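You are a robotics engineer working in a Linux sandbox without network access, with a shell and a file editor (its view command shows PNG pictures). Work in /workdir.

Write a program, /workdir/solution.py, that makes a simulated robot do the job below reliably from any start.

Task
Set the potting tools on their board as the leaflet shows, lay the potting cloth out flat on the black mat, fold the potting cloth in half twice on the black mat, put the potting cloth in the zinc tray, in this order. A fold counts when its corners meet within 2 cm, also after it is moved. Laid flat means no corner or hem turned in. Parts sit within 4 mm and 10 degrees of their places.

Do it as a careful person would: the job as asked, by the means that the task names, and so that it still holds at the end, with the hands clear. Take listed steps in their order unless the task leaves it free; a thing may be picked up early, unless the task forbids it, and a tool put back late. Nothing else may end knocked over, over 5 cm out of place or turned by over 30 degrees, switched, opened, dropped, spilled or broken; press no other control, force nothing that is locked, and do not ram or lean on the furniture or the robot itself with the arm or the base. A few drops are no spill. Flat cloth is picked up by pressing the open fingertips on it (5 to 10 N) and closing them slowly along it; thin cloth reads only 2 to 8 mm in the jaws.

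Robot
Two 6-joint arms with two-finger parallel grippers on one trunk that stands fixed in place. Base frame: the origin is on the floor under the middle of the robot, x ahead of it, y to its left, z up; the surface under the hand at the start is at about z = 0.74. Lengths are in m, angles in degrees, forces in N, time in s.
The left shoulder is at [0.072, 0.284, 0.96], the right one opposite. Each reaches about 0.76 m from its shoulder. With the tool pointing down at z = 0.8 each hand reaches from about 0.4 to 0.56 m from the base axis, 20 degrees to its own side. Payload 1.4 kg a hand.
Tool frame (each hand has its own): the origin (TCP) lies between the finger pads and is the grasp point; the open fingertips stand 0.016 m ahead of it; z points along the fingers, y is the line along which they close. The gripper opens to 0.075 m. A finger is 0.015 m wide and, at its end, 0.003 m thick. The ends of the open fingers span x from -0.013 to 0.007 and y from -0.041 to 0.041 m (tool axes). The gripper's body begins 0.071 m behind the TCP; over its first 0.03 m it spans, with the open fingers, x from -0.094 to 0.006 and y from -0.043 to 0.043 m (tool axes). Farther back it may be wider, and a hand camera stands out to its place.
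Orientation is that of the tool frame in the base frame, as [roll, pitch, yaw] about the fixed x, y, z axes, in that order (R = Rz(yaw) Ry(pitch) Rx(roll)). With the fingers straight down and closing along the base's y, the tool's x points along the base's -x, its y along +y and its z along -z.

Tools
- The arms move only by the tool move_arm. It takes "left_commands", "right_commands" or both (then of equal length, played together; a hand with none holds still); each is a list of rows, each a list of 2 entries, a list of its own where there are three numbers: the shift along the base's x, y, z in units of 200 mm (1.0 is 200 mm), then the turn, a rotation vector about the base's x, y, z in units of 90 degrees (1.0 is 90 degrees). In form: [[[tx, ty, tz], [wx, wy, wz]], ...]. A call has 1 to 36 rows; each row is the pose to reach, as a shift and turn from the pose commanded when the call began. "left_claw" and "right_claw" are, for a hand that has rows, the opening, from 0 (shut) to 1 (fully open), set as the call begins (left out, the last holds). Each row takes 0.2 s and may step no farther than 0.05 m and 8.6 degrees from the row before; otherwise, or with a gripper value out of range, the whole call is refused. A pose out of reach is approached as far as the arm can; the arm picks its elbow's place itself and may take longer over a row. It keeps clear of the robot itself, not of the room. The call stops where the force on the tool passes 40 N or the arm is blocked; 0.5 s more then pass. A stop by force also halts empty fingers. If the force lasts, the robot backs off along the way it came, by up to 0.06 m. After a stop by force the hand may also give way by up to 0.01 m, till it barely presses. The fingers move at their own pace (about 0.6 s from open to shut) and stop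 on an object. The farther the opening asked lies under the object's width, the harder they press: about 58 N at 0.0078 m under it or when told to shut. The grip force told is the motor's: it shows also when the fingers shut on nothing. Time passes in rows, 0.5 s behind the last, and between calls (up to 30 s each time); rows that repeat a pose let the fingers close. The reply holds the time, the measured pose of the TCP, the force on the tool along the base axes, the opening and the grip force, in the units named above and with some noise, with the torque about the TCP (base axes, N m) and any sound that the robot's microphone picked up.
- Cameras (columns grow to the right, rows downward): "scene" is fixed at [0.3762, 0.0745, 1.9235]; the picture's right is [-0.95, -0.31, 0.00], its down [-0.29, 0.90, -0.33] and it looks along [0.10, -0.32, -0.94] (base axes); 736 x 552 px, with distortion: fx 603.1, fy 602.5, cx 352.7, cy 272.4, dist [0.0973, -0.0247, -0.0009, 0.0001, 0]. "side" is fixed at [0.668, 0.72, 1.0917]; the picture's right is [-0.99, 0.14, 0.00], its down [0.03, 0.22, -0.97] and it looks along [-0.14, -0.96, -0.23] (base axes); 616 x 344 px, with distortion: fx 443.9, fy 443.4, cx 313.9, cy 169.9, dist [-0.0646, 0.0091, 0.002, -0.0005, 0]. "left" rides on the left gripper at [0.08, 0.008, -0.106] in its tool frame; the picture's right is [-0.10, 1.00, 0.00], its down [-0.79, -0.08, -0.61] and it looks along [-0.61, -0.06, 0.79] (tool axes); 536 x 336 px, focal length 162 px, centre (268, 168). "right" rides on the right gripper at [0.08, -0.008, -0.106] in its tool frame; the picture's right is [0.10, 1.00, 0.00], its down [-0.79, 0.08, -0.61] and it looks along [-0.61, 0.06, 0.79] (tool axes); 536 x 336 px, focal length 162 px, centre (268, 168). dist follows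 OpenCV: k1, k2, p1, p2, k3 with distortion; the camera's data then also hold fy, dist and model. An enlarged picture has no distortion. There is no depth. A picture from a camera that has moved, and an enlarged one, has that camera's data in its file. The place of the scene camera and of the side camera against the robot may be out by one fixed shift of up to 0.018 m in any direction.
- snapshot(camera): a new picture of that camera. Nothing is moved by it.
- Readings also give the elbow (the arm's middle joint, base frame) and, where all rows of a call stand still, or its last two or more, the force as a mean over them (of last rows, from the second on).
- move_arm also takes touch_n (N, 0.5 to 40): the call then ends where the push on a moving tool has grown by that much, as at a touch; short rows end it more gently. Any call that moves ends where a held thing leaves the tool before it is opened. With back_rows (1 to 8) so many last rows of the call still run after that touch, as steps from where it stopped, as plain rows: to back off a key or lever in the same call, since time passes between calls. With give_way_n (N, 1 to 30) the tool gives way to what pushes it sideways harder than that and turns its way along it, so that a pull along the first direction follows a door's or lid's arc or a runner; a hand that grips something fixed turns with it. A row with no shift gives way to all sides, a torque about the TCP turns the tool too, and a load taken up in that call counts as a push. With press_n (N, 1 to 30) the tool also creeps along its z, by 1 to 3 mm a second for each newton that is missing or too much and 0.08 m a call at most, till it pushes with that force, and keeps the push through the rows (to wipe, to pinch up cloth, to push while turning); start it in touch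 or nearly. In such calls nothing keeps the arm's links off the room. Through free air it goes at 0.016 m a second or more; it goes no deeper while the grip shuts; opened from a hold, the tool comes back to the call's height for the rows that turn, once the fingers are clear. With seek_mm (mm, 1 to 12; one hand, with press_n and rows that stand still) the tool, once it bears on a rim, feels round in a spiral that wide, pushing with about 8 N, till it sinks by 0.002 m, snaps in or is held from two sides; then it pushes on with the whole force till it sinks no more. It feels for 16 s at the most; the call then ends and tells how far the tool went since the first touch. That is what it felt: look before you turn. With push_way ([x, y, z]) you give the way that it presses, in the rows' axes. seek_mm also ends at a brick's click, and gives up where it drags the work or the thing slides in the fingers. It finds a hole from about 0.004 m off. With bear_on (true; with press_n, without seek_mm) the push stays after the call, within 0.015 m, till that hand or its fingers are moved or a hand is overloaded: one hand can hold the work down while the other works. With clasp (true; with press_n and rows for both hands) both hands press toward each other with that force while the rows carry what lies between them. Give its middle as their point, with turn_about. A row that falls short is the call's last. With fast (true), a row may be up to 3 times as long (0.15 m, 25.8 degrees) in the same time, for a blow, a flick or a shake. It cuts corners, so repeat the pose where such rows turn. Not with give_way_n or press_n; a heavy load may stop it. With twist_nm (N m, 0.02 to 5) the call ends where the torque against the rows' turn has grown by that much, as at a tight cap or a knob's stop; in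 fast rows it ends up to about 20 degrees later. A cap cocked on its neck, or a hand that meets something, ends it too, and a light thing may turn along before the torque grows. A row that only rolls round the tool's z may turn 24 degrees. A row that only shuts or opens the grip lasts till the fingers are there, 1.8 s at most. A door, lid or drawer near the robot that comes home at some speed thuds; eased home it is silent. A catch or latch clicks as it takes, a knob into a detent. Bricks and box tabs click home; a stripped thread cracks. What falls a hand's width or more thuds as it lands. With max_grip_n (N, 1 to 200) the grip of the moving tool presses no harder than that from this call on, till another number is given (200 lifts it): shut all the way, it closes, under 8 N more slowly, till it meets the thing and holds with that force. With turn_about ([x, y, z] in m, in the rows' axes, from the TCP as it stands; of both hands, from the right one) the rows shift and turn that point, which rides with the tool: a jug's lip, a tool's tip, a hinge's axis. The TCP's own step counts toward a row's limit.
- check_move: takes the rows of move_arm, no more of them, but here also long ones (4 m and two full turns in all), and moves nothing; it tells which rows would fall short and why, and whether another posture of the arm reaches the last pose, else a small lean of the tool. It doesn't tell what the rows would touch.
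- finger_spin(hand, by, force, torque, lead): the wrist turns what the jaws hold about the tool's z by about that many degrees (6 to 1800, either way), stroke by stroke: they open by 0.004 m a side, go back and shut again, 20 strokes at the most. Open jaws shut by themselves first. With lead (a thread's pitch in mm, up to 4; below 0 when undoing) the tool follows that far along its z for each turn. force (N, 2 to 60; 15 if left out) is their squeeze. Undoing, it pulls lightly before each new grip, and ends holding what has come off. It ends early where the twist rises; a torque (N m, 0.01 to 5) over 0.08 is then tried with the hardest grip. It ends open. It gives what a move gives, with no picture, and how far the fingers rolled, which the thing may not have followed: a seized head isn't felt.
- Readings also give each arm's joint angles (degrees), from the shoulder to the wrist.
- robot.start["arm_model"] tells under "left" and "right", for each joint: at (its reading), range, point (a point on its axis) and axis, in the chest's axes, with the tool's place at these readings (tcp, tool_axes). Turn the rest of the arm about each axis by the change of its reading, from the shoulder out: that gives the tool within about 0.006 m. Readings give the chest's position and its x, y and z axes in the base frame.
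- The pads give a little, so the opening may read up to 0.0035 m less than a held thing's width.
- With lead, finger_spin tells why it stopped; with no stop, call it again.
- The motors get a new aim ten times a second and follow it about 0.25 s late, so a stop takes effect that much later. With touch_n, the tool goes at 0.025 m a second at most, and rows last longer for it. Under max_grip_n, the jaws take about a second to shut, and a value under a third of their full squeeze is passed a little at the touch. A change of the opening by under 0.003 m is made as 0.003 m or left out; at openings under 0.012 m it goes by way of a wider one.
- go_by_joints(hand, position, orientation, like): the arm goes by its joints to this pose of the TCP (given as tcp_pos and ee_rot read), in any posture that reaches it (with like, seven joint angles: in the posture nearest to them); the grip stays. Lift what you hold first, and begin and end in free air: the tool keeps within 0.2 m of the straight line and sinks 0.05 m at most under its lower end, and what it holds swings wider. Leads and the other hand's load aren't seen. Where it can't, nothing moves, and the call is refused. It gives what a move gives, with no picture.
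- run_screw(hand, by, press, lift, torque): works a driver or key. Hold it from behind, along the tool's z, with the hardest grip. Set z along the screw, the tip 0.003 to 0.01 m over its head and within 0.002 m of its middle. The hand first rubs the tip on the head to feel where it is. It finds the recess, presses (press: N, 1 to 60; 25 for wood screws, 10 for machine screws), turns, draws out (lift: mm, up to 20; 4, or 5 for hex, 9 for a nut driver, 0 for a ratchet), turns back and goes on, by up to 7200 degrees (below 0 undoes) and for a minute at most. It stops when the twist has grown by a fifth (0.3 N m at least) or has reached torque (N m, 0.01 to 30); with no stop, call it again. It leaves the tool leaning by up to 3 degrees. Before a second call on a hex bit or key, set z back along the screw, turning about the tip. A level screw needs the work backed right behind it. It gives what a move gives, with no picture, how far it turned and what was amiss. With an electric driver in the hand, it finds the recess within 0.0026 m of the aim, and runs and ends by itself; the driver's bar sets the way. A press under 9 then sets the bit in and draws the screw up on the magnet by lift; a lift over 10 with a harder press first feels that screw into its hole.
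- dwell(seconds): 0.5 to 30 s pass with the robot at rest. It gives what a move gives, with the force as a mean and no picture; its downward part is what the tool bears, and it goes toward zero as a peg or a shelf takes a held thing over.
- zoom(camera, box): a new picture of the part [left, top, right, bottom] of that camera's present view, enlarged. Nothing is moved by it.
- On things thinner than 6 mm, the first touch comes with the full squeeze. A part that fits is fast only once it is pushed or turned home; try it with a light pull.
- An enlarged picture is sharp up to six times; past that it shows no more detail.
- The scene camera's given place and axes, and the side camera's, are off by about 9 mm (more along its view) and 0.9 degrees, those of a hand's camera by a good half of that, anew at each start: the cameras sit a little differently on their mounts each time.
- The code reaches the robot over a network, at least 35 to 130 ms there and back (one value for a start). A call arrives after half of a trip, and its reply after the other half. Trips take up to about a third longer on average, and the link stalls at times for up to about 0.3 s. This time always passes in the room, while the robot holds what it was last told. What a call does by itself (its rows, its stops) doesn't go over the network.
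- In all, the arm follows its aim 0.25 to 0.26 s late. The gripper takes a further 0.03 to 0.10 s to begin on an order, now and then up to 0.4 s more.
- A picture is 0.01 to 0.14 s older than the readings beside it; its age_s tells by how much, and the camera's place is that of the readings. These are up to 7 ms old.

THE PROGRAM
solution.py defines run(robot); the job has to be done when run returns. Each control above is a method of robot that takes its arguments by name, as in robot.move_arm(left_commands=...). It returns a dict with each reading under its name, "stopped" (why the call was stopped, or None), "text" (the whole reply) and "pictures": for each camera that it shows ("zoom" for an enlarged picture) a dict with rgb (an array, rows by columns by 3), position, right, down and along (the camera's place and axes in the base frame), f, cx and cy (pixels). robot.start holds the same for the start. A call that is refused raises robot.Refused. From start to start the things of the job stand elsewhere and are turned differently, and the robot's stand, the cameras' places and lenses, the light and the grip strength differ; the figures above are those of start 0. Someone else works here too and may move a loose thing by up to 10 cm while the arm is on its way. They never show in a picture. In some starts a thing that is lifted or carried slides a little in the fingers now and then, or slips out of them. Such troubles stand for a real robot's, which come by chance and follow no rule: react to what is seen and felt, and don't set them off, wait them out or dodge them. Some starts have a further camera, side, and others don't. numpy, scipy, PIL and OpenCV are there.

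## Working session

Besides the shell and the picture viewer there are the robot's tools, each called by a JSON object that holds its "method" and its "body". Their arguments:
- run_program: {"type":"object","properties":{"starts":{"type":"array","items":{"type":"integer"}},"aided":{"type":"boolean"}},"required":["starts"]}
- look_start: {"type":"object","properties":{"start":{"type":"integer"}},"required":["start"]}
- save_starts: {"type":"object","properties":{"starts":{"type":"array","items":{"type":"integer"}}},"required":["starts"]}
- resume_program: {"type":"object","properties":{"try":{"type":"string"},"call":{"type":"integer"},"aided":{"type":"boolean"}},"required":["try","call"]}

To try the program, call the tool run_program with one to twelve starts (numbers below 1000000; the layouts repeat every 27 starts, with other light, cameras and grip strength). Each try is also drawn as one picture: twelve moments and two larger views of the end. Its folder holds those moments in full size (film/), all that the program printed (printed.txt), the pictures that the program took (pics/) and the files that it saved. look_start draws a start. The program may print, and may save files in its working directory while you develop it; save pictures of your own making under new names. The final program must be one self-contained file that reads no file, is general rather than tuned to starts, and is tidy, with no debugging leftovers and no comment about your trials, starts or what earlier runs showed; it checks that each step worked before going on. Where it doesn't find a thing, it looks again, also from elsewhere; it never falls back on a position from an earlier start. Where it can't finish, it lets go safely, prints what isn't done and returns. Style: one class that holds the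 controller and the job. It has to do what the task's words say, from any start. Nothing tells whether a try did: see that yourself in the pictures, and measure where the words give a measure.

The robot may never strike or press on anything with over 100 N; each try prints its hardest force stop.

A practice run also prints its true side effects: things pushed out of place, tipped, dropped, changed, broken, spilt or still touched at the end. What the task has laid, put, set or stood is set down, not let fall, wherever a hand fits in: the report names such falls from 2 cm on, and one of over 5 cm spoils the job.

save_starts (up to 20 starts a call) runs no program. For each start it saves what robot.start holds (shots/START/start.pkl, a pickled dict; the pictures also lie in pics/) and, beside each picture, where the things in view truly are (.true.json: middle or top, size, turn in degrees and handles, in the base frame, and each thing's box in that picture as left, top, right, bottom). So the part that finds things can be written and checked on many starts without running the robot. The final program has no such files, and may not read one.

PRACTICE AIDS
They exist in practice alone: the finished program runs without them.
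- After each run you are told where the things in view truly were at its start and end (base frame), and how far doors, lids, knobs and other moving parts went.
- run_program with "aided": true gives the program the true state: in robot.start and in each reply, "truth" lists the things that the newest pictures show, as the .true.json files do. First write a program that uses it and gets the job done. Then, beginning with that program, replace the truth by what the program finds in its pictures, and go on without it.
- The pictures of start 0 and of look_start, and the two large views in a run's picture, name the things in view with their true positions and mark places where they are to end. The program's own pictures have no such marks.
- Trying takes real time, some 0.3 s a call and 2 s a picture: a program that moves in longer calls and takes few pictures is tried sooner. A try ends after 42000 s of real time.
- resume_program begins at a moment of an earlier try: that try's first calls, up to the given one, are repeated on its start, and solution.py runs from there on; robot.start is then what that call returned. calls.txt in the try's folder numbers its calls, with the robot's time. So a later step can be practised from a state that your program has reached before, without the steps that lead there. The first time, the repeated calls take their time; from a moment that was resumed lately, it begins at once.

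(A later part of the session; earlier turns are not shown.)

View /workdir/tmp/m.png

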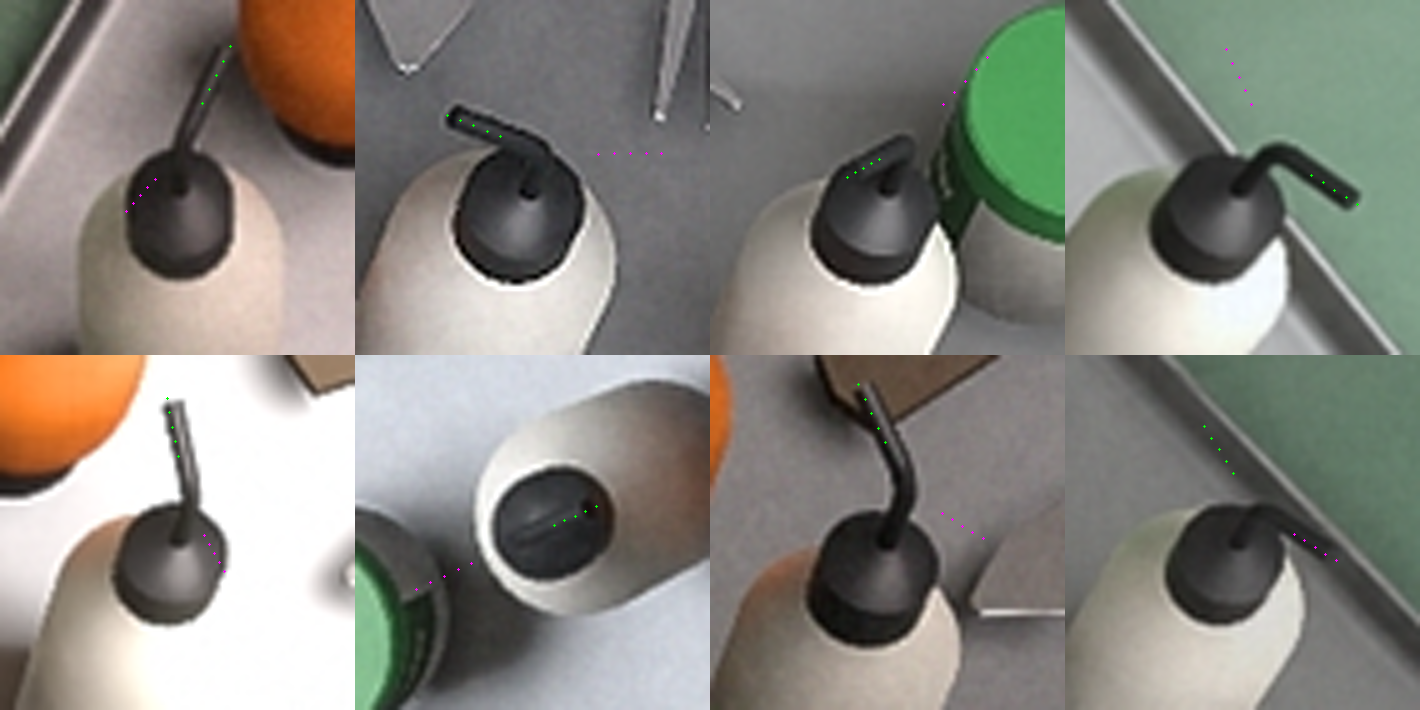

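```bash
cd /workdir && cat src/k_items.py
```

```text
    # ------------------------------------------------------------ finding the potting tools

    def floor_under(self, points):
        inside = [distance_to(solid(T, (*half, 1.0)), points) < 0 for T, half in ((self.board, BOARD_HALF), (self.tray, TRAY_HALF))]
        return np.select(inside, [BOARD_Z, TRAY_Z], MAT_Z - 0.001)

    def hidden_by_items(self, cam, board):
        mask = cam.covered.astype(np.uint8)
        for item in KIT:
            for part in item.parts if item.name in self.poses else ():
                paint_hull(mask, cam, apply(board @ item.seat if item.name in self.seated else self.poses[item.name], part.points))
        return cv2.dilate(mask, np.ones((5, 5), np.uint8))

    def fit_board(self, cam, board, spread=(1e-5, 1e-5, 0.03, 0.01, 0.01, 1e-5), reaches=(6, 3, 2), about=np.eye(4)):
        """Fits the board's pose to a picture; the spread is of its turn and shift about a place on it."""
        hidden = self.hidden_by_items(cam, board)

        def moved(v):
            return nudged(board @ about, v) @ inverse(about)

        fit = fit_outlines(lambda v: [(cam, moved(v), lambda: board_edges(cam, moved(v)), hidden)], spread, reaches, tolerance=1.3)
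        fit.pose = moved(fit.v)
        return fit

    def track_furniture(self, cam, ours=False):
        """Follows the board and the tray in a scene picture; where someone else has put them is their place from then on."""
        before, fit = {"board": self.board, "tray": self.tray}, self.fit_board(cam, self.board)
        if ours or fit.share < 0.75:
            board = find_board(cam, [colour for colour in TAGS if any(name.startswith(colour) for name in self.seated)])[0]
            fit = fit if board is None else max(fit, self.fit_board(cam, board), key=lambda f: f.good * f.share)
        log('   board share %.2f' % fit.share, np.round((fit.pose - self.board)[:2, 3] * 1e3, 1))  # DEV
        self.board = fit.pose
        self.poses.update({item.name: self.board @ item.seat for item in KIT if item.name in self.seated})
        self.tray = find_tray(cam, self.tray)[0]
        if norm(self.tray - before["tray"]) > 0.003: log('   tray moved', np.round((self.tray - before["tray"])[:2, 3] * 1e3, 1))  # DEV
        for name, T in before.items():
            shift = (getattr(self, name) - T)[:3, 3]
            self.homes[name] = shifted(self.homes.get(name, T), shift * (norm(shift) > 0.035 and not ours))
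        self.choose_parking()

    def map_ground(self, cam):
        """Maps how far each place round the mat lies from anything but bare mat or table, and boxes the heaped cloth."""
        grid = box_grid(self.mat[:2, 3], (0.6, 0.6), 0.01, MAT_Z)
        pixels = project(cam, grid).reshape(121, 121, 2)
        on_mat = (distance_to(solid(self.mat, (*MAT_HALF + 0.01, 1.0)), grid) < 0).reshape(121, 121)
        bare = np.maximum(sample(likeness(cam, "mat+zinc"), pixels) * on_mat, sample(likeness(cam, "table"), pixels)) > 0.4
        free = [distance_to(s, grid + 0.008 * UP) > 0.004 for parts in self.item_solids().values() for s in parts]
        free += [self.floor_under(grid) < MAT_Z, apply(inverse(self.table_frame()), grid)[:, 0] < 0.27]
        bare = ndimage.binary_closing(bare) & np.all(free, 0).reshape(121, 121)
        self.ground = NS(origin=grid[0, :2], room=ndimage.distance_transform_edt(bare) * 0.01)
        view, self.heap = self.look_at_cloth(), []
        if view is not None:
            middle, size, angle = cv2.minAreaRect(view.outline.astype(np.float32))
            self.heap = [solid(flat_pose(*middle, MAT_Z, math.radians(angle)), (*np.maximum(np.array(size) / 2 - inset, 0), height), 0.04)
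                         for inset, height in ((0.04, 0.04), (0.07, 0.075))]

    def search_area(self, middle, camera):
        """An enlarged picture round a place, without the look-alikes on leaflet and tags, and the places in it."""
        places = box_grid(middle, (0.2, 0.2), 0.004)
        places[:, 2] = self.floor_under(places)
        cam = self.zoom_on(camera, box_corners([*middle, TABLE_Z + 0.06], [0.21, 0.21, 0.06]))
        mask, leaflet = cam.covered.astype(np.uint8), self.furniture()["leaflet"][0]
        paint_hull(mask, cam, apply(leaflet.T, box_corners([0, 0, 0], leaflet.half * [0.3, 0.9, 0.8])))
        for y in TAGS.values():
            paint_hull(mask, cam, apply(self.board, box_corners([TAG_X, y, 0], [*TAG_HALF + 0.002, 0])))
        rim = np.min([distance_to(s, places) for s in self.furniture()["tray"]], 0)
        return cover(cam, mask), places[(np.abs(apply(inverse(self.table_frame()), places)[:, 0] - 0.1) < 0.35) & (rim > 0.013)]

    def locate(self, item, areas, camera="scene"):
        """Seeks an item where it last was, else all over the table; areas holds the pictures taken so far."""
        def area(middle):
            key = tuple(middle[:2].round(3))
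            areas[key] = areas.get(key) or self.search_area(middle[:2], camera)
            return areas[key]

        seen = item.name in self.poses and stands(self.poses[item.name])
        known = self.poses.pop(item.name, pose(self.first_seen.get("squeeze bottle", self.tray)[:3, :3], self.tray[:3, 3]))
        first = {TRAY_Z: self.tray, BOARD_Z: self.board}.get(float(self.floor_under(known[:3, 3])), known)[:3, 3]
        best = seek_item(area(first)[0], item, box_grid(known[:2, 3], (0.008, 0.008), 0.004, known[2, 3] - item.rest), known) if seen else None
        if best and (best.quality < .6 or norm((best.pose - known)[:3, 3]) > .004): log('   stay', item.name, '%.2f' % best.quality, np.round((best.pose - known)[:3, 3] * 1e3), round(math.degrees(wrap(heading(best.pose[:, 0]) - heading(known[:, 0])))), dev_miss(self, item, best.pose))  # DEV
        if best is None or best.quality < (0.3 + 0.2 * item.upright if item.name in self.seated else 1.0 if item.name in self.handled else 0.47):
            tiles = apply(self.table_frame(), box_grid((0.1, 0), (0.15, 0.72), 0.33))
            pixels, size = self.pixels_of(camera, tiles)
            tiles = tiles[(np.abs(pixels / size - 0.5) < 0.65).all(1)]
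            taken = [s for name, parts in self.item_solids().items() for s in parts if name in areas["found"] | self.seated]
            taken += [solid(P, (0, 0, 1), 0.02) for name, P in self.decoys if name == item.name]
            for middle in [first, *sorted(tiles, key=lambda p: norm(p - known[:3, 3]))]:
                cam, places = area(middle)
                places = places[np.min([distance_to(s, places) for s in taken] + [np.ones(len(places))], 0) > 0.006]
                best = better(best, seek_item(cam, item, places, known))
                if item.upright and item.name in self.handled:
                    best = better(best, seek_item(cam, item, places, known, toppled=True))
                log('   seek', item.name, best and '%.2f %s' % (best.quality, stands(best.pose)), dev_miss(self, item, best and best.pose)); dev_area(self, cam, item, places, best)  # DEV
                if best and best.quality > 0.56:
                    break
            if best is None or best.quality < 0.42:
                self.decoys = [d for d in self.decoys if d[0] != item.name]
                return
        if item.upright and stands(best.pose) and item.name in self.first_seen:
            best.pose = flat_pose(*best.pose[:3, 3], heading(known[:, 0]))
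        self.poses[item.name] = best.pose
        self.first_seen.setdefault(item.name, best.pose)
        areas["found"].add(item.name)

    def in_doubt(self, item):
        """Whether an item is not found, or seems to lie on the table though no hand has been at it."""
        return item.name not in self.poses or (item.name not in self.handled and self.floor_under(self.poses[item.name][:3, 3]) < TRAY_Z)

    def look_around(self, item):
        """Seeks an item that the scene camera does not show for sure with the cameras of the hands."""
        doubtful = None
        for hand in self.lookouts():
            doubtful = self.poses.pop(item.name, doubtful)
            self.locate(item, {"found": set(self.poses)}, hand)
            if not self.in_doubt(item):
                break
        if doubtful is not None:
            self.poses.setdefault(item.name, doubtful)
        self.park()

    def review(self, items=KIT):
        """Looks over the whole table: board, tray, free ground, and which items are in their seats."""
        self.park()
        cam = self.picture("scene")
        self.track_furniture(cam)
        areas = {"found": set()}
        for item in sorted(items, key=lambda item: {"grey": 0, "pale": 2}.get(item.parts[0].colour, 1)):
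            if item.name not in self.poses or shown(cam, apply(self.poses[item.name], item.parts[0].points)) > 0.7:
                self.locate(item, areas)
            shift, twist = pose_change(self.board @ item.seat, self.poses.get(item.name, self.tray))
            if norm(shift) < (0.01 if item.name in self.seated else 0.003) and norm(twist) < 0.14 and item.name not in self.rolls:
                self.seated.add(item.name)
                self.poses[item.name] = self.board @ item.seat
            else:
                self.seated.discard(item.name)
        self.map_ground(cam)

    def look_at_item(self, hand, item, P):
        """An item's pose as a hand's camera sees it near where it is expected, or None; and the picture."""
        for reach, least in ((0.005, 0.34), (0.014, 0.24)):
            cam = self.zoom_on(hand, apply(P, item.bulk)[:, None] + box_corners([0, 0, 0], 3 * reach + 0.003))
            fit = spot_item(cam, item, P, [0.004, 0.004, 0.002 if item.upright and stands(P) else 9 * reach, reach, reach, 0.002])
            log('   look', hand, '%.2f %.2f' % (fit.quality, fit.share), np.round((fit.pose - P)[:3, 3] * 1e3, 1), dev_miss(self, item, fit.pose)); dev_pic(self, 'look', cam, item, fit.pose)  # DEV
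            if fit.quality > (0.45 if item.parts[0].colour == "pale" else least):
                return nudged(P, fit.v * [0, 0, 1, 1, 1, 1]), cam
        return None, cam

    def check_roll(self, hand, item, P, cam):
        """Notes by how many eighths the tool in a picture lies rolled over; in doubt the hand looks from both sides as well."""
        if item.upright or not item.blade.parts or item.name not in self.handled:
            return self.rolls.pop(item.name, None)
        scores, here = roll_scores(cam, item, P), self.where(hand)
        if self.rolls.pop(item.name, None) is not None or scores[1:7].max() > 0.97 * scores[0]:
            views = np.array([P @ rolled(angle) @ inverse(P) @ here for angle in (0.55, -0.55)])
            for T in views[self.pose_quality(hand, views, item.opening)[1] > 0.01]:
                self.follow({hand: [T]}, 0.03, still=3)
                seen, cam = self.look_at_item(hand, item, P)
                scores += 0.0 if seen is None else roll_scores(cam, item, seen)
                self.follow({hand: [here]}, 0.03, still=0)
            if scores.max() > 1.18 * scores[0]:
                self.rolls[item.name] = item.eighths[scores.argmax()]
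            log('   roll', self.rolls.get(item.name), np.round(scores * 100), dev_miss(self, item, P))  # DEV
        return None

    def look_in_hand(self, hand, item, grasp):
        """The tool's pose in the frame of the item that it holds, which may have slid in the fingers."""
        T = self.where(hand)
        P, closing = T @ inverse(grasp), unit(T[:3, 1] * [1, 1, 0])
        cam = develop(self.zoom_on(hand, apply(P, item.bulk)[:, None] + box_corners([0, 0, 0], 0.014)), self.gains[hand])
        axes = np.array([np.cross(closing, UP), closing, UP]).T
        near, far = (spot_item(cam, squashed(item, grasp[:3, 1], self.gap(hand)), P, [0.005, tilt, 0.008, slide, 0.0007, drop], axes)
                     for tilt, slide, drop in ((0.07, 0.003, 0.005), (0.25, 0.009, 0.009)))
        fit = far if far.quality > near.quality + 0.08 else near
        if fit is far: log('   wider %.2f %.2f' % (near.quality, far.quality))  # DEV
        log('   in hand %.2f %.2f' % (fit.quality, fit.share), np.round(pose_change(P, fit.pose) @ axes * [[1e3], [57.3]], 1).tolist(), dev_miss(self, item, fit.pose)); dev_pic(self, 'held', cam, item, fit.pose)  # DEV
        self.poses[item.name] = fit.pose if fit.quality > 0.36 else P
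        return inverse(self.poses[item.name]) @ T

    def look_at_seat(self, hand, item):
        """The pose of an item's seat as a hand's camera sees it, or None if the board is not where it was."""
        cam = self.picture(hand)
        fit = self.fit_board(cam, self.board, [0.008, 0.008, 0.015, 0.005, 0.005, 0.003], (10, 6, 3, 2), item.seat)
        log('   seat %.2f %d' % (fit.share, fit.good), np.round(fit.v * np.repeat([57.3, 1e3], 3), 1), 'sd', np.round(np.sqrt(np.diag(fit.covariance))[3:] * 1e3, 1)); dev_pic(self, 'board', cam, item, fit.pose)  # DEV
        return fit.pose @ item.seat if fit.share > 0.45 else None

    def check_seat(self, hand, item, least):
        """Counts an item as seated if a hand's camera shows it in its seat at least this clearly."""
        seat = self.look_at_seat(hand, item)
        if seat is None:
            return
        cam = self.zoom_on(hand, apply(seat, item.bulk)[:, None] + box_corners([0, 0, 0], 0.015))
        fit = spot_item(cam, item, seat, [0.02, 0.02, 0.002 if item.upright else 0.03, 0.004, 0.004, 0.0015])
        miss = pose_change(seat, fit.pose)
        log('   sits %.2f %.2f' % (fit.quality, fit.share), np.round(miss @ seat[:3, :3] * [[1e3], [57.3]], 1).tolist(), dev_seat(self, item)); dev_pic(self, 'sits', cam, item, fit.pose)  # DEV
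        if item.upright and fit.quality > least:
            self.handled.discard(item.name)
        if fit.quality < least or norm(miss[0, :2]) > (0.0048 if item.upright else 0.0038) or miss[0, 2] > 0.004 or norm(miss[1]) > 0.12:
            return
        self.check_roll(hand, item, fit.pose, cam)
        if item.name not in self.rolls:
            self.seated.add(item.name)

    # ------------------------------------------------------------ planning a tool's way

    def eased(self, hand, T, most=0.42):
        """Tool poses that lean outward, about the TCP, as little as brings them well within reach."""
        out = T[:, :3, 3] - SHOULDER[hand]
        axes = np.cross(out, UP) / np.linalg.norm(out[:, :2], axis=1, keepdims=True)
        options = np.tile(T, (5, 1, 1, 1))
        for option, lean in zip(options, np.linspace(0, most, 5)):
            option[:, :3, :3] = Rotation.from_rotvec(lean * axes).as_matrix() @ T[:, :3, :3]
        ease = np.minimum(self.angles_for(hand, options)[1], 0.2) - 0.02 * np.arange(5)[:, None]
        return options[ease.argmax(0), np.arange(len(T))]

    def hover_over(self, hand, T):
        """Where a hand waits before it goes down to tool poses."""
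        return self.eased(hand, (pose(p=0.05 * UP) @ T @ STAND_OFF).reshape(-1, 4, 4)).reshape(T.shape)

    def access_cost(self, hand, item, places, grasps):
        """What it costs a hand to come to an item and to leave it, for item poses that stand on one level."""
< truncated lines 223-288 >
...(self, item, holder=None, grasp=None, relay_cost=2.0, turning=False):
        """The best next move of an item: into its seat, or to a place from where it can be brought there; or None.

        An item that has toppled or rolled over is set down so turned that it comes to rest nearer to the right way up;
        where no hand can raise it as it lies, it is first only turned."""
        P, seat, roll = self.poses[item.name], self.board @ item.seat, np.sign(self.rolls.get(item.name, 0))
        righting = shifted(rolled(-0.66 * roll), 0.002 * UP) if roll else np.eye(4) if stands(P) else NEARLY_RAISED
        righting = pose(TOPPLED, (item.width / 2 - item.rest) * UP) if turning else righting
        grasps = grasp[None] if holder else item.grasps if stands(P) else item.turning if turning else item.raising
        takes = {h: self.best_tilts(h, item, P, grasps) for h in HANDS} if holder is None else {holder: (np.zeros(1), P[None])}
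        S, ground = self.relay_places(item, righting)
        usual = next(other for other in KIT if other.name == item.name)
        tipped, onward = S @ righting, usual.grasps
        gives = {h: self.best_tilts(h, usual, seat, onward, 90) for h in HANDS}
        if turning and len(S):
            gives = {h: self.best_places(h, item, S[::5] @ NEARLY_RAISED, ground[::5], item.raising) for h in HANDS}
            S, onward = tipped, item.raising
        moves = []

        def least():
            return min([m.cost for m in moves] + [50])

        def consider(hand, k, target, cost, final):
            if cost < least():
                way, more = self.plan_lift(hand, item, takes[hand][1][k], target, grasps[k])
                moves.append(NS(hand=hand, grasp=grasps[k], start=takes[hand][1][k], target=target, way=way, final=final, cost=cost + more))

        for hand, (cost, _) in takes.items() if stands(P) and not roll and item is usual else ():
            more, ends = gives[hand] if holder is None else self.best_tilts(hand, item, seat, grasps, 90)
            for k in np.argsort(cost + more)[:8]:
                consider(hand, k, ends[k], (cost + more)[k], True)
        for first, second in [(a, b) for a in takes for b in HANDS if len(S) and takes[a][0].min() + gives[b][0].min() + relay_cost < least()]:
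            i, a = self.easiest_grasps(first, tipped, grasps, *takes[first][::-1])
            k, b = self.easiest_grasps(second, S, onward, *gives[second][::-1])
            order = np.argsort(a + b + ground)
            order = order[np.sort(np.unique(S[order, :2, 3].round(3), axis=0, return_index=True)[1])][:60]
            cost = (relay_cost + ground[order] + takes[first][0][i[order]] + gives[second][0][k[order]]
                    + self.access_cost(first, item, tipped[order], grasps[i[order]]) + self.access_cost(second, usual, S[order], onward[k[order]]))
            for c, n in sorted(zip(cost, order))[:6]:
                if c < least():
                    consider(first, i[n], tipped[n], c + self.plan_lift(second, item, S[n], gives[second][1][k[n]], onward[k[n]])[1], False)
        if least() >= 50 and not (stands(P) or turning):
            return self.plan_move(item, holder, grasp, relay_cost, True)
        return min((m for m in moves if m.cost < 50), key=lambda m: m.cost, default=None)

    # ------------------------------------------------------------ moving a tool

    def holds(self, hand, item):
        return max(item.width - 0.011, 0.001) < self.gap(hand) < item.width + 0.005

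    def lose_item(self, hand, item, T):
        """Opens the hand and draws it back from a tool pose; how the item lies is no longer known."""
        P = self.poses[item.name]
        self.poses[item.name] = flat_pose(*P[:2, 3], float(self.floor_under(P[:3, 3])) + item.rest, heading(P[:, 0]))
        if not item.upright:
            self.rolls[item.name] = 0
        self.work_jaws([hand], item.opening)
        self.follow({hand: [T @ STAND_OFF, self.hover_over(hand, T)]}, 0.03, still=0)

    def feel_floor(self, hand, item, T):
        """Touches the ground beside a flat item; gives the tool pose put right in height, or None if a finger stands on something."""
        P = self.poses[item.name]
        clear = item.rest - item.depth if self.floor_under(P[:3, 3]) < P[2, 3] - 0.006 else 0.0005
        for depth in (clear + 0.007, clear + 0.014):
            self.follow({hand: [shifted(T, -depth * UP)]}, 0.006, free=False)
            sunk = T[2, 3] - self.where(hand)[2, 3]
            if sunk < depth - 0.003:
                break
        log('   floor %.1f of %.1f' % (sunk * 1e3, depth * 1e3), self.reading[hand + '_ft_force'])  # DEV
        return shifted(T, (clear - sunk) * UP) if sunk > clear - 0.008 else None

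    def approach_item(self, item, move):
        """Looks at an item from close by; gives the tool pose that grips it, or None."""
        hand, tilt = move.hand, inverse(self.poses[item.name]) @ move.start
        T = move.start @ move.grasp
        self.travel(hand, self.hover_over(hand, T), item.opening, still=0)
        for count in range(3):
            self.follow({hand: [T @ STAND_OFF]}, 0.03, still=3)
            P, cam = self.look_at_item(hand, item, self.poses[item.name])
            if P is None:
                self.decoys.append((item.name, self.poses.pop(item.name)))
                break
            change, self.poses[item.name] = pose_change(self.poses[item.name], P), P
            steady = norm(change[0]) < 0.012 and norm(change[1]) < 0.1
            if not steady and self.access_cost(hand, item, (P @ tilt)[None], move.grasp[None])[0] > 50:
                break
            T = P @ tilt @ move.grasp
            if steady or count == 2:
                self.check_roll(hand, item, P, cam)
                return T
        self.follow({hand: [self.hover_over(hand, T)]}, 0.03, still=0)
        return None

    def straddle(self, hand, item, goal):
        """Brings the open fingers to rest on either side of an item, rather too deep than too high; tells whether they got there."""
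        if self.follow({hand: [goal]}, 0.01):
            return False
        self.settle(hand, goal, 0.002 if item.upright else 0.0012, 2)
        for depth in (0.001, 0.004):
            if not item.upright and self.where(hand)[2, 3] > goal[2, 3] + 0.002:
                log('   too high', np.round(pose_change(goal, self.where(hand))[0] * 1e3, 1), np.round(self.band[hand] / FRICTION_BAND, 1).tolist())  # DEV
                self.follow({hand: [shifted(goal, -depth * UP)]}, 0.003, free=False)
        return norm(pose_change(goal, self.where(hand))[0]) < (0.017 if item.upright else 0.025)

    def pick_item(self, item, move):
        """Grips an item; gives the tool's pose in the item's frame, or None."""
        hand, T = move.hand, self.approach_item(item, move)
        if T is None:
            return None
        self.handled.add(item.name)
        self.delivered.discard(item.name)
        near = T @ pose(p=-(0.035 if item.upright else 0.02) * UP)
        stopped = self.follow({hand: [near]}, 0.02)
        self.settle(hand, near, 0.0015, 2)
        goal = None if stopped else T if item.upright else self.feel_floor(hand, item, T)
        if goal is not None and self.straddle(hand, item, goal):
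            reached = self.where(hand)
            self.work_jaws([hand], 0, 2, max_grip_n=item.force)
            log('   grip', hand, self.gap(hand), np.round(pose_change(goal, reached) @ T[:3, :3] * [[1e3], [57.3]], 1).tolist())  # DEV
            if self.holds(hand, item):
                return move.grasp @ pose(p=(inverse(goal) @ reached)[:3, 3] * [1, 0, 1])
        self.lose_item(hand, item, T)
        return None

    def lower_item(self, hand, item, T):
        """Lowers the held item until it rests; tells whether it came down as far as this tool pose."""
        above = shifted(T, (0.018 if item.upright else 0.012) * UP)
        self.follow({hand: [above]}, 0.015)
        if self.holds(hand, item):
            self.settle(hand, above, 0.0012, 5)
        if self.holds(hand, item):
            self.follow({hand: [shifted(T, -0.005 * UP)]}, 0.007, free=False, still=2)
        log('   down', np.round(pose_change(T, self.where(hand)) * [[1e3], [57.3]], 1).tolist(), self.reading[hand + '_ft_force'])  # DEV
        left = self.where(hand)[:3, 3] - T[:3, 3]
        if item.upright:
            return left[2] + 0.5 * max(norm(left[:2]) - 0.002, 0) < 0.0055
        return left[2] < 0.007 and norm(left[:2]) < (0.004 if left[2] < 0.0025 else 0.0025)

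    def deliver(self, item, move, grasp):
        """Carries the held item where the move takes it and sets it down; gives the move made, or None if the item is lost on the way."""
        hand, ways = move.hand, [(move.way[:1], 0.015, 1), (move.way[1:], 0.04, 4)]
        for attempt in range(9):
            for way, step, still in ways:
                if self.holds(hand, item):
                    self.follow({hand: way}, step, still=still)
            if not self.holds(hand, item):
                break
            grasp, target = self.look_in_hand(hand, item, grasp), move.target
            seat = self.look_at_seat(hand, item) if move.final else self.board @ item.seat
            if seat is not None or attempt == 8:
                target = target if seat is None else seat @ inverse(self.board @ item.seat) @ target
                if (self.lower_item(hand, item, target @ grasp) or not move.final or attempt == 8) and self.holds(hand, item):
                    self.release(hand, item, target, target @ grasp, move.final)
                    return move
            ways = [([shifted(target @ grasp, 0.025 * UP)], 0.015, 3)]
            if seat is None or attempt % 3 == 2:
                self.poses[item.name] = self.where(hand) @ inverse(grasp)
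                self.track_furniture(self.picture("scene"))
                move = self.plan_move(item, hand, grasp) or NS(**{**vars(move), "way": move.way[-1:]})
                ways.append((move.way, 0.03, 4))
        log('   LOST', self.gap(hand))  # DEV
        self.poses[item.name] = self.where(hand) @ inverse(grasp)
        self.lose_item(hand, item, self.where(hand))
        return None

    def release(self, hand, item, target, T, final):
        """Lets the item slide home between the loosened fingers, then opens them and draws them back."""
        if self.rolls.get(item.name):
            T = shifted(T, 0.009 * UP - 0.008 * np.sign(T[2, 1]) * unit(T[:3, 1] * [1, 1, 0]))
            self.follow({hand: [T]}, 0.005, claws={hand: 0.045}, free=False)
        else:
            for gap in (item.width + 0.001, item.opening)[item.upright:]:
                self.work_jaws([hand], gap)
        self.poses[item.name] = flat_pose(*target[:3, 3], heading(target[:, 0])) if stands(target) else target
        self.follow({hand: [T @ pose(p=-0.02 * UP)]}, 0.01, still=0)
        self.follow({hand: [T @ STAND_OFF]}, 0.025, still=3 * final)
        if final:
            self.delivered.add(item.name)
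            self.check_seat(hand, item, 0.55 if "tan" in item.parts[0].colour else 0.36)
        elif item.name in self.rolls:
            self.rolls[item.name] = 0
        self.follow({hand: [self.hover_over(hand, T)]}, 0.03, still=0)

    def inspect_seat(self, item):
        """Looks from close by whether an item that the scene camera does not show in its seat is there."""
        seat, elsewhere = self.board @ item.seat, self.poses.pop(item.name, None)
        options = {h: self.best_tilts(h, item, seat, item.grasps, 90) for h in HANDS}
        hand = min(HANDS, key=lambda h: options[h][0].min())
        T, self.poses[item.name] = (options[hand][1] @ item.grasps)[options[hand][0].argmin()], seat
        self.travel(hand, self.hover_over(hand, T), item.opening, still=0)
        self.follow({hand: [T @ STAND_OFF]}, 0.03, still=3)
        self.check_seat(hand, item, 0.36 if elsewhere is None else 0.55)
        self.follow({hand: [self.hover_over(hand, T)]}, 0.03, still=0)
        log('   INSPECTED', item.name, item.name in self.seated)  # DEV
        if item.name in self.seated:
            self.inspected.add(item.name)
        elif elsewhere is None:
            del self.poses[item.name]
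        else:
            self.poses[item.name] = elsewhere

    def choose_hold(self, item, relay_cost):
        """An item as it is held for its next move, and that move or None."""
        for held in [item] + [NS(**{**vars(item), **hold}) for hold in item.other_holds]:
            move = self.plan_move(held, relay_cost=relay_cost)
            if move:
                return held, move
        return item, None

    def bring_item(self, item, tried):
        """Brings an item into its seat, by way of places on the table where no one grasp serves from end to end."""
        for relays in range(6 * (item.name in self.poses)):
            held, move = self.choose_hold(item, 2.0 + 2 * relays)
            log('MOVE', item.name, move and dev_move(move), 't %.0f' % self.reading['clock'], '' if held is item else held.grasps[3][0, 3])  # DEV
            if move is None:
                if tried:
                    self.draw_near(item)
                break
            self.park([OTHER[move.hand]])
            roll, grasp = self.rolls.get(item.name), self.pick_item(held, move)
            if grasp is not None and (roll or item.name in self.rolls):
                self.poses[item.name] = self.where(move.hand) @ inverse(grasp)
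                move = self.plan_move(held, move.hand, grasp) or move
            move = None if grasp is None else self.deliver(held, move, grasp)
            if move is None or move.final or not stands(move.start):
                break
        log('=====', item.name, item.name in self.seated, dev_seat(self, item))  # DEV

    def at_seat(self, item):
        return item.name in self.poses and norm((self.poses[item.name] - self.board @ item.seat)[:3, 3]) < 0.01

    def set_tools(self):
        """Seats the items in the order of the leaflet's steps; tells whether the last look finds all of them at their seats."""
        tries = {item.name: 0 for item in KIT}
        while True:
            self.review([item for item in KIT if tries[item.name] < 7 and item.name not in self.inspected])
            waiting = [item for item in KIT if item.name not in self.seated and tries[item.name] < 7]
            if not waiting:
                return all(map(self.at_seat, KIT))
            item = min(waiting, key=lambda item: (item.step + 2 * max(tries[item.name] - 4, 0), tries[item.name]))
            tries[item.name] += 1
            if item.name in self.delivered and not self.at_seat(item):
                self.inspect_seat(item)
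            if tries[item.name] % 3 == 0 and self.in_doubt(item):
                self.look_around(item)
            if item.name not in self.seated:
                self.bring_item(item, tries[item.name] > 1)
```

```bash
cd /workdir && cat fin.sh mk.sh && cat t178.py && grep -n "def spout_turned" -A45 src/f_items.py && wc -l src/*.py
```

```text
#!/bin/bash
cd /workdir; cat src/[a-z]_*.py | grep -v '# DEV$' > ${1:-solution.py}; python names.py ${1:-solution.py} x | grep -v "unused local"
#!/bin/bash
cd /workdir; cat src/[a-y]_*.py exp/devhead.py $(for n in "$@"; do echo exp/$n.py; done) > solution.py
exec(open('t169.py').read().split("if __name__")[0])
F=flat_pose(.379,-.308,MAT_Z,-math.pi/4);tiles=apply(F,box_grid((0.1, 0), (0.15, 0.72), 0.33))
print('nearest tile, max-norm',np.abs(tiles[:,:2]-[.367,-.047]).max(1).min())
ims=[]
for d in sorted(glob.glob('runs/094*')):
    r=prep(d);z=load(r['zoom']);z.T=r['T'];cover(develop(z,r['G']),np.zeros(z.rgb.shape[:2]))
    pl=apply(r['tray'],box_grid((0,0),TRAY_HALF-.015,.004));b=seek_item(z,KIT[1],pl,r['tray']);s=seek_item(z,KIT[8],pl,r['tray'])
    u=project(z,b.pose[None,:3,3]+[0,0,.04])[0].astype(int);im=cv2.resize(cv2.getRectSubPix(z.rgb,(71,71),(float(u[0]),float(u[1]))),(355,355),interpolation=cv2.INTER_CUBIC)
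    o=[]
    for P,col in((b.pose,(0,255,0)),(slid(b.pose,[0,0,math.pi]),(255,0,255))):
        m=project(z, apply(P, np.linspace(SPOUT[:6].mean(0), SPOUT[6:].mean(0), 8)[3:] - BOTTLE_GRIP * UP));dots(im,(m-u+35.5)*5,col,1)
        across = unit((m[-1] - m[0])[::-1] * [1, -1]) * 0.001 * z.f[0] / norm(P[:3, 3] - z.T[:3, 3])
        tones = np.log(sample(z.image, m + np.arange(-6, 7)[:, None, None] * across).max(2) + 8)
        o.append((np.minimum(tones[:3].max(0), tones[-3:].max(0))-tones[4:9].min(0)).round(2))
    print(d,round(math.degrees(wrap(heading(b.pose[:,0])-heading(s.pose[:,0])))),*o);ims.append(im)
save('tmp/m.png',np.vstack([np.hstack(ims[i:i+4]) for i in (0,4)]))
29:def spout_turned(cam, T):
30-    """A bottle's pose or the opposite one, by whether its spout shows as a dark line on the side that stands clear of the cap."""
31-    def spout(P):
32-        return project(cam, apply(P, np.linspace(SPOUT[:6].mean(0), SPOUT[6:].mean(0), 8)[3:] - BOTTLE_GRIP * UP))
33-
34-    cap = project(cam, apply(T, [(0.088 - BOTTLE_GRIP) * UP]))[0]
35-    other, clear = sorted((T, slid(T, [0, 0, math.pi])), key=lambda P: norm(spout(P)[-1] - cap))
36-    middle = spout(clear)
37-    across = unit((middle[-1] - middle[0])[::-1] * [1, -1]) * 0.001 * cam.f[0] / norm(T[:3, 3] - cam.T[:3, 3])
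38-    tones = np.log(sample(cam.image, middle + np.arange(-6, 7)[:, None, None] * across).max(2) + 8)
39-    line, sides = tones[4:9].min(0), np.minimum(tones[:3].max(0), tones[-3:].max(0))
40-    return clear if np.clip(sides - line, 0, 0.8).mean() > 0.19 else other
41-
42-
43-def head_turned(cam, T):
44-    """A tool's pose turned end for end if its shaft shows at the other end of the handle."""
45-    def streaks(P):
46-        strip = apply(P, box_grid((0.051, 0), (0.008, 0.012), 0.001)).reshape(17, -1, 3)
47-        return np.abs(np.diff(np.log(sample(cam.image, project(cam, strip)).mean((0, 2)) + 8))).sum()
48-
49-    return max(T, slid(T, [0, 0, math.pi]), key=streaks)
50-
51-
52-def kit_item(name, seat, parts, **traits):
53-    """A thing made of convex (colour, points) parts; the first is the one by which it is found."""
54-    item = NS(name=name, seat=pose(p=seat), parts=[NS(colour=c, points=p) for c, p in parts], solids=[], **traits)
55-    points = []
56-    for part in item.parts:
57-        low, high = part.points.min(0), part.points.max(0)
58-        half = (high - low) / 2
59-        radius = half[:2].min() * item.upright
60-        item.solids.append(solid(pose(p=low + half), half - [radius, radius, 0], radius))
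61-        lattice = np.array(list(itertools.product(*(np.linspace(a, b, math.ceil((b - a) / 0.02) + 1) for a, b in zip(low, high)))))
62-        points.append(lattice - np.maximum(distance_to(item.solids[-1], lattice), 0)[:, None]
63-                      * np.array([unit((p - low - half) * [1, 1, 0]) for p in lattice]))
64-    item.bulk = np.concatenate(points)
65-    return item
66-
67-
68-def upright(name, step, well, parts, grip_height, width, force, pointed=lambda cam, T: T):
69-    """A round thing; its frame lies on its axis, at the height where it is gripped."""
70-    grasps = [pose(R, 0.003 * R[:, 0]) for yaw in np.radians(np.arange(0, 360, 15))
71-              for R in (hand_axes(yaw, lean) for lean in np.radians([-26, -14, 0, 12, 24, 33, 41, 47, 52]))]
72-    raising = [pose(TOPPLED.T @ hand_axes(math.pi * (lean > 0), lean)) for lean in np.radians([-33, -29, -25, 34, 38, 42, 46])]
73-    turning = [pose(TOPPLED.T @ hand_axes(yaw, lean)) for yaw in (0, math.pi) for lean in np.radians([-24, -12, 0, 12, 24, 36])]
74-    parts = [(colour, points - grip_height * UP) for colour, points in parts]
   198 src/a_geom.py
   261 src/b_vision.py
   114 src/c_body.py
   100 src/d_space.py
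   271 src/e_cloth_vision.py
   343 src/f_items.py
   295 src/g_arms.py
   187 src/h_plan.py
   533 src/k_items.py
   211 src/m_room.py
   535 src/p_cloth.py
   376 src/q_fold.py
    61 src/r_job.py
     5 src/z_run.py
  3490 total
```

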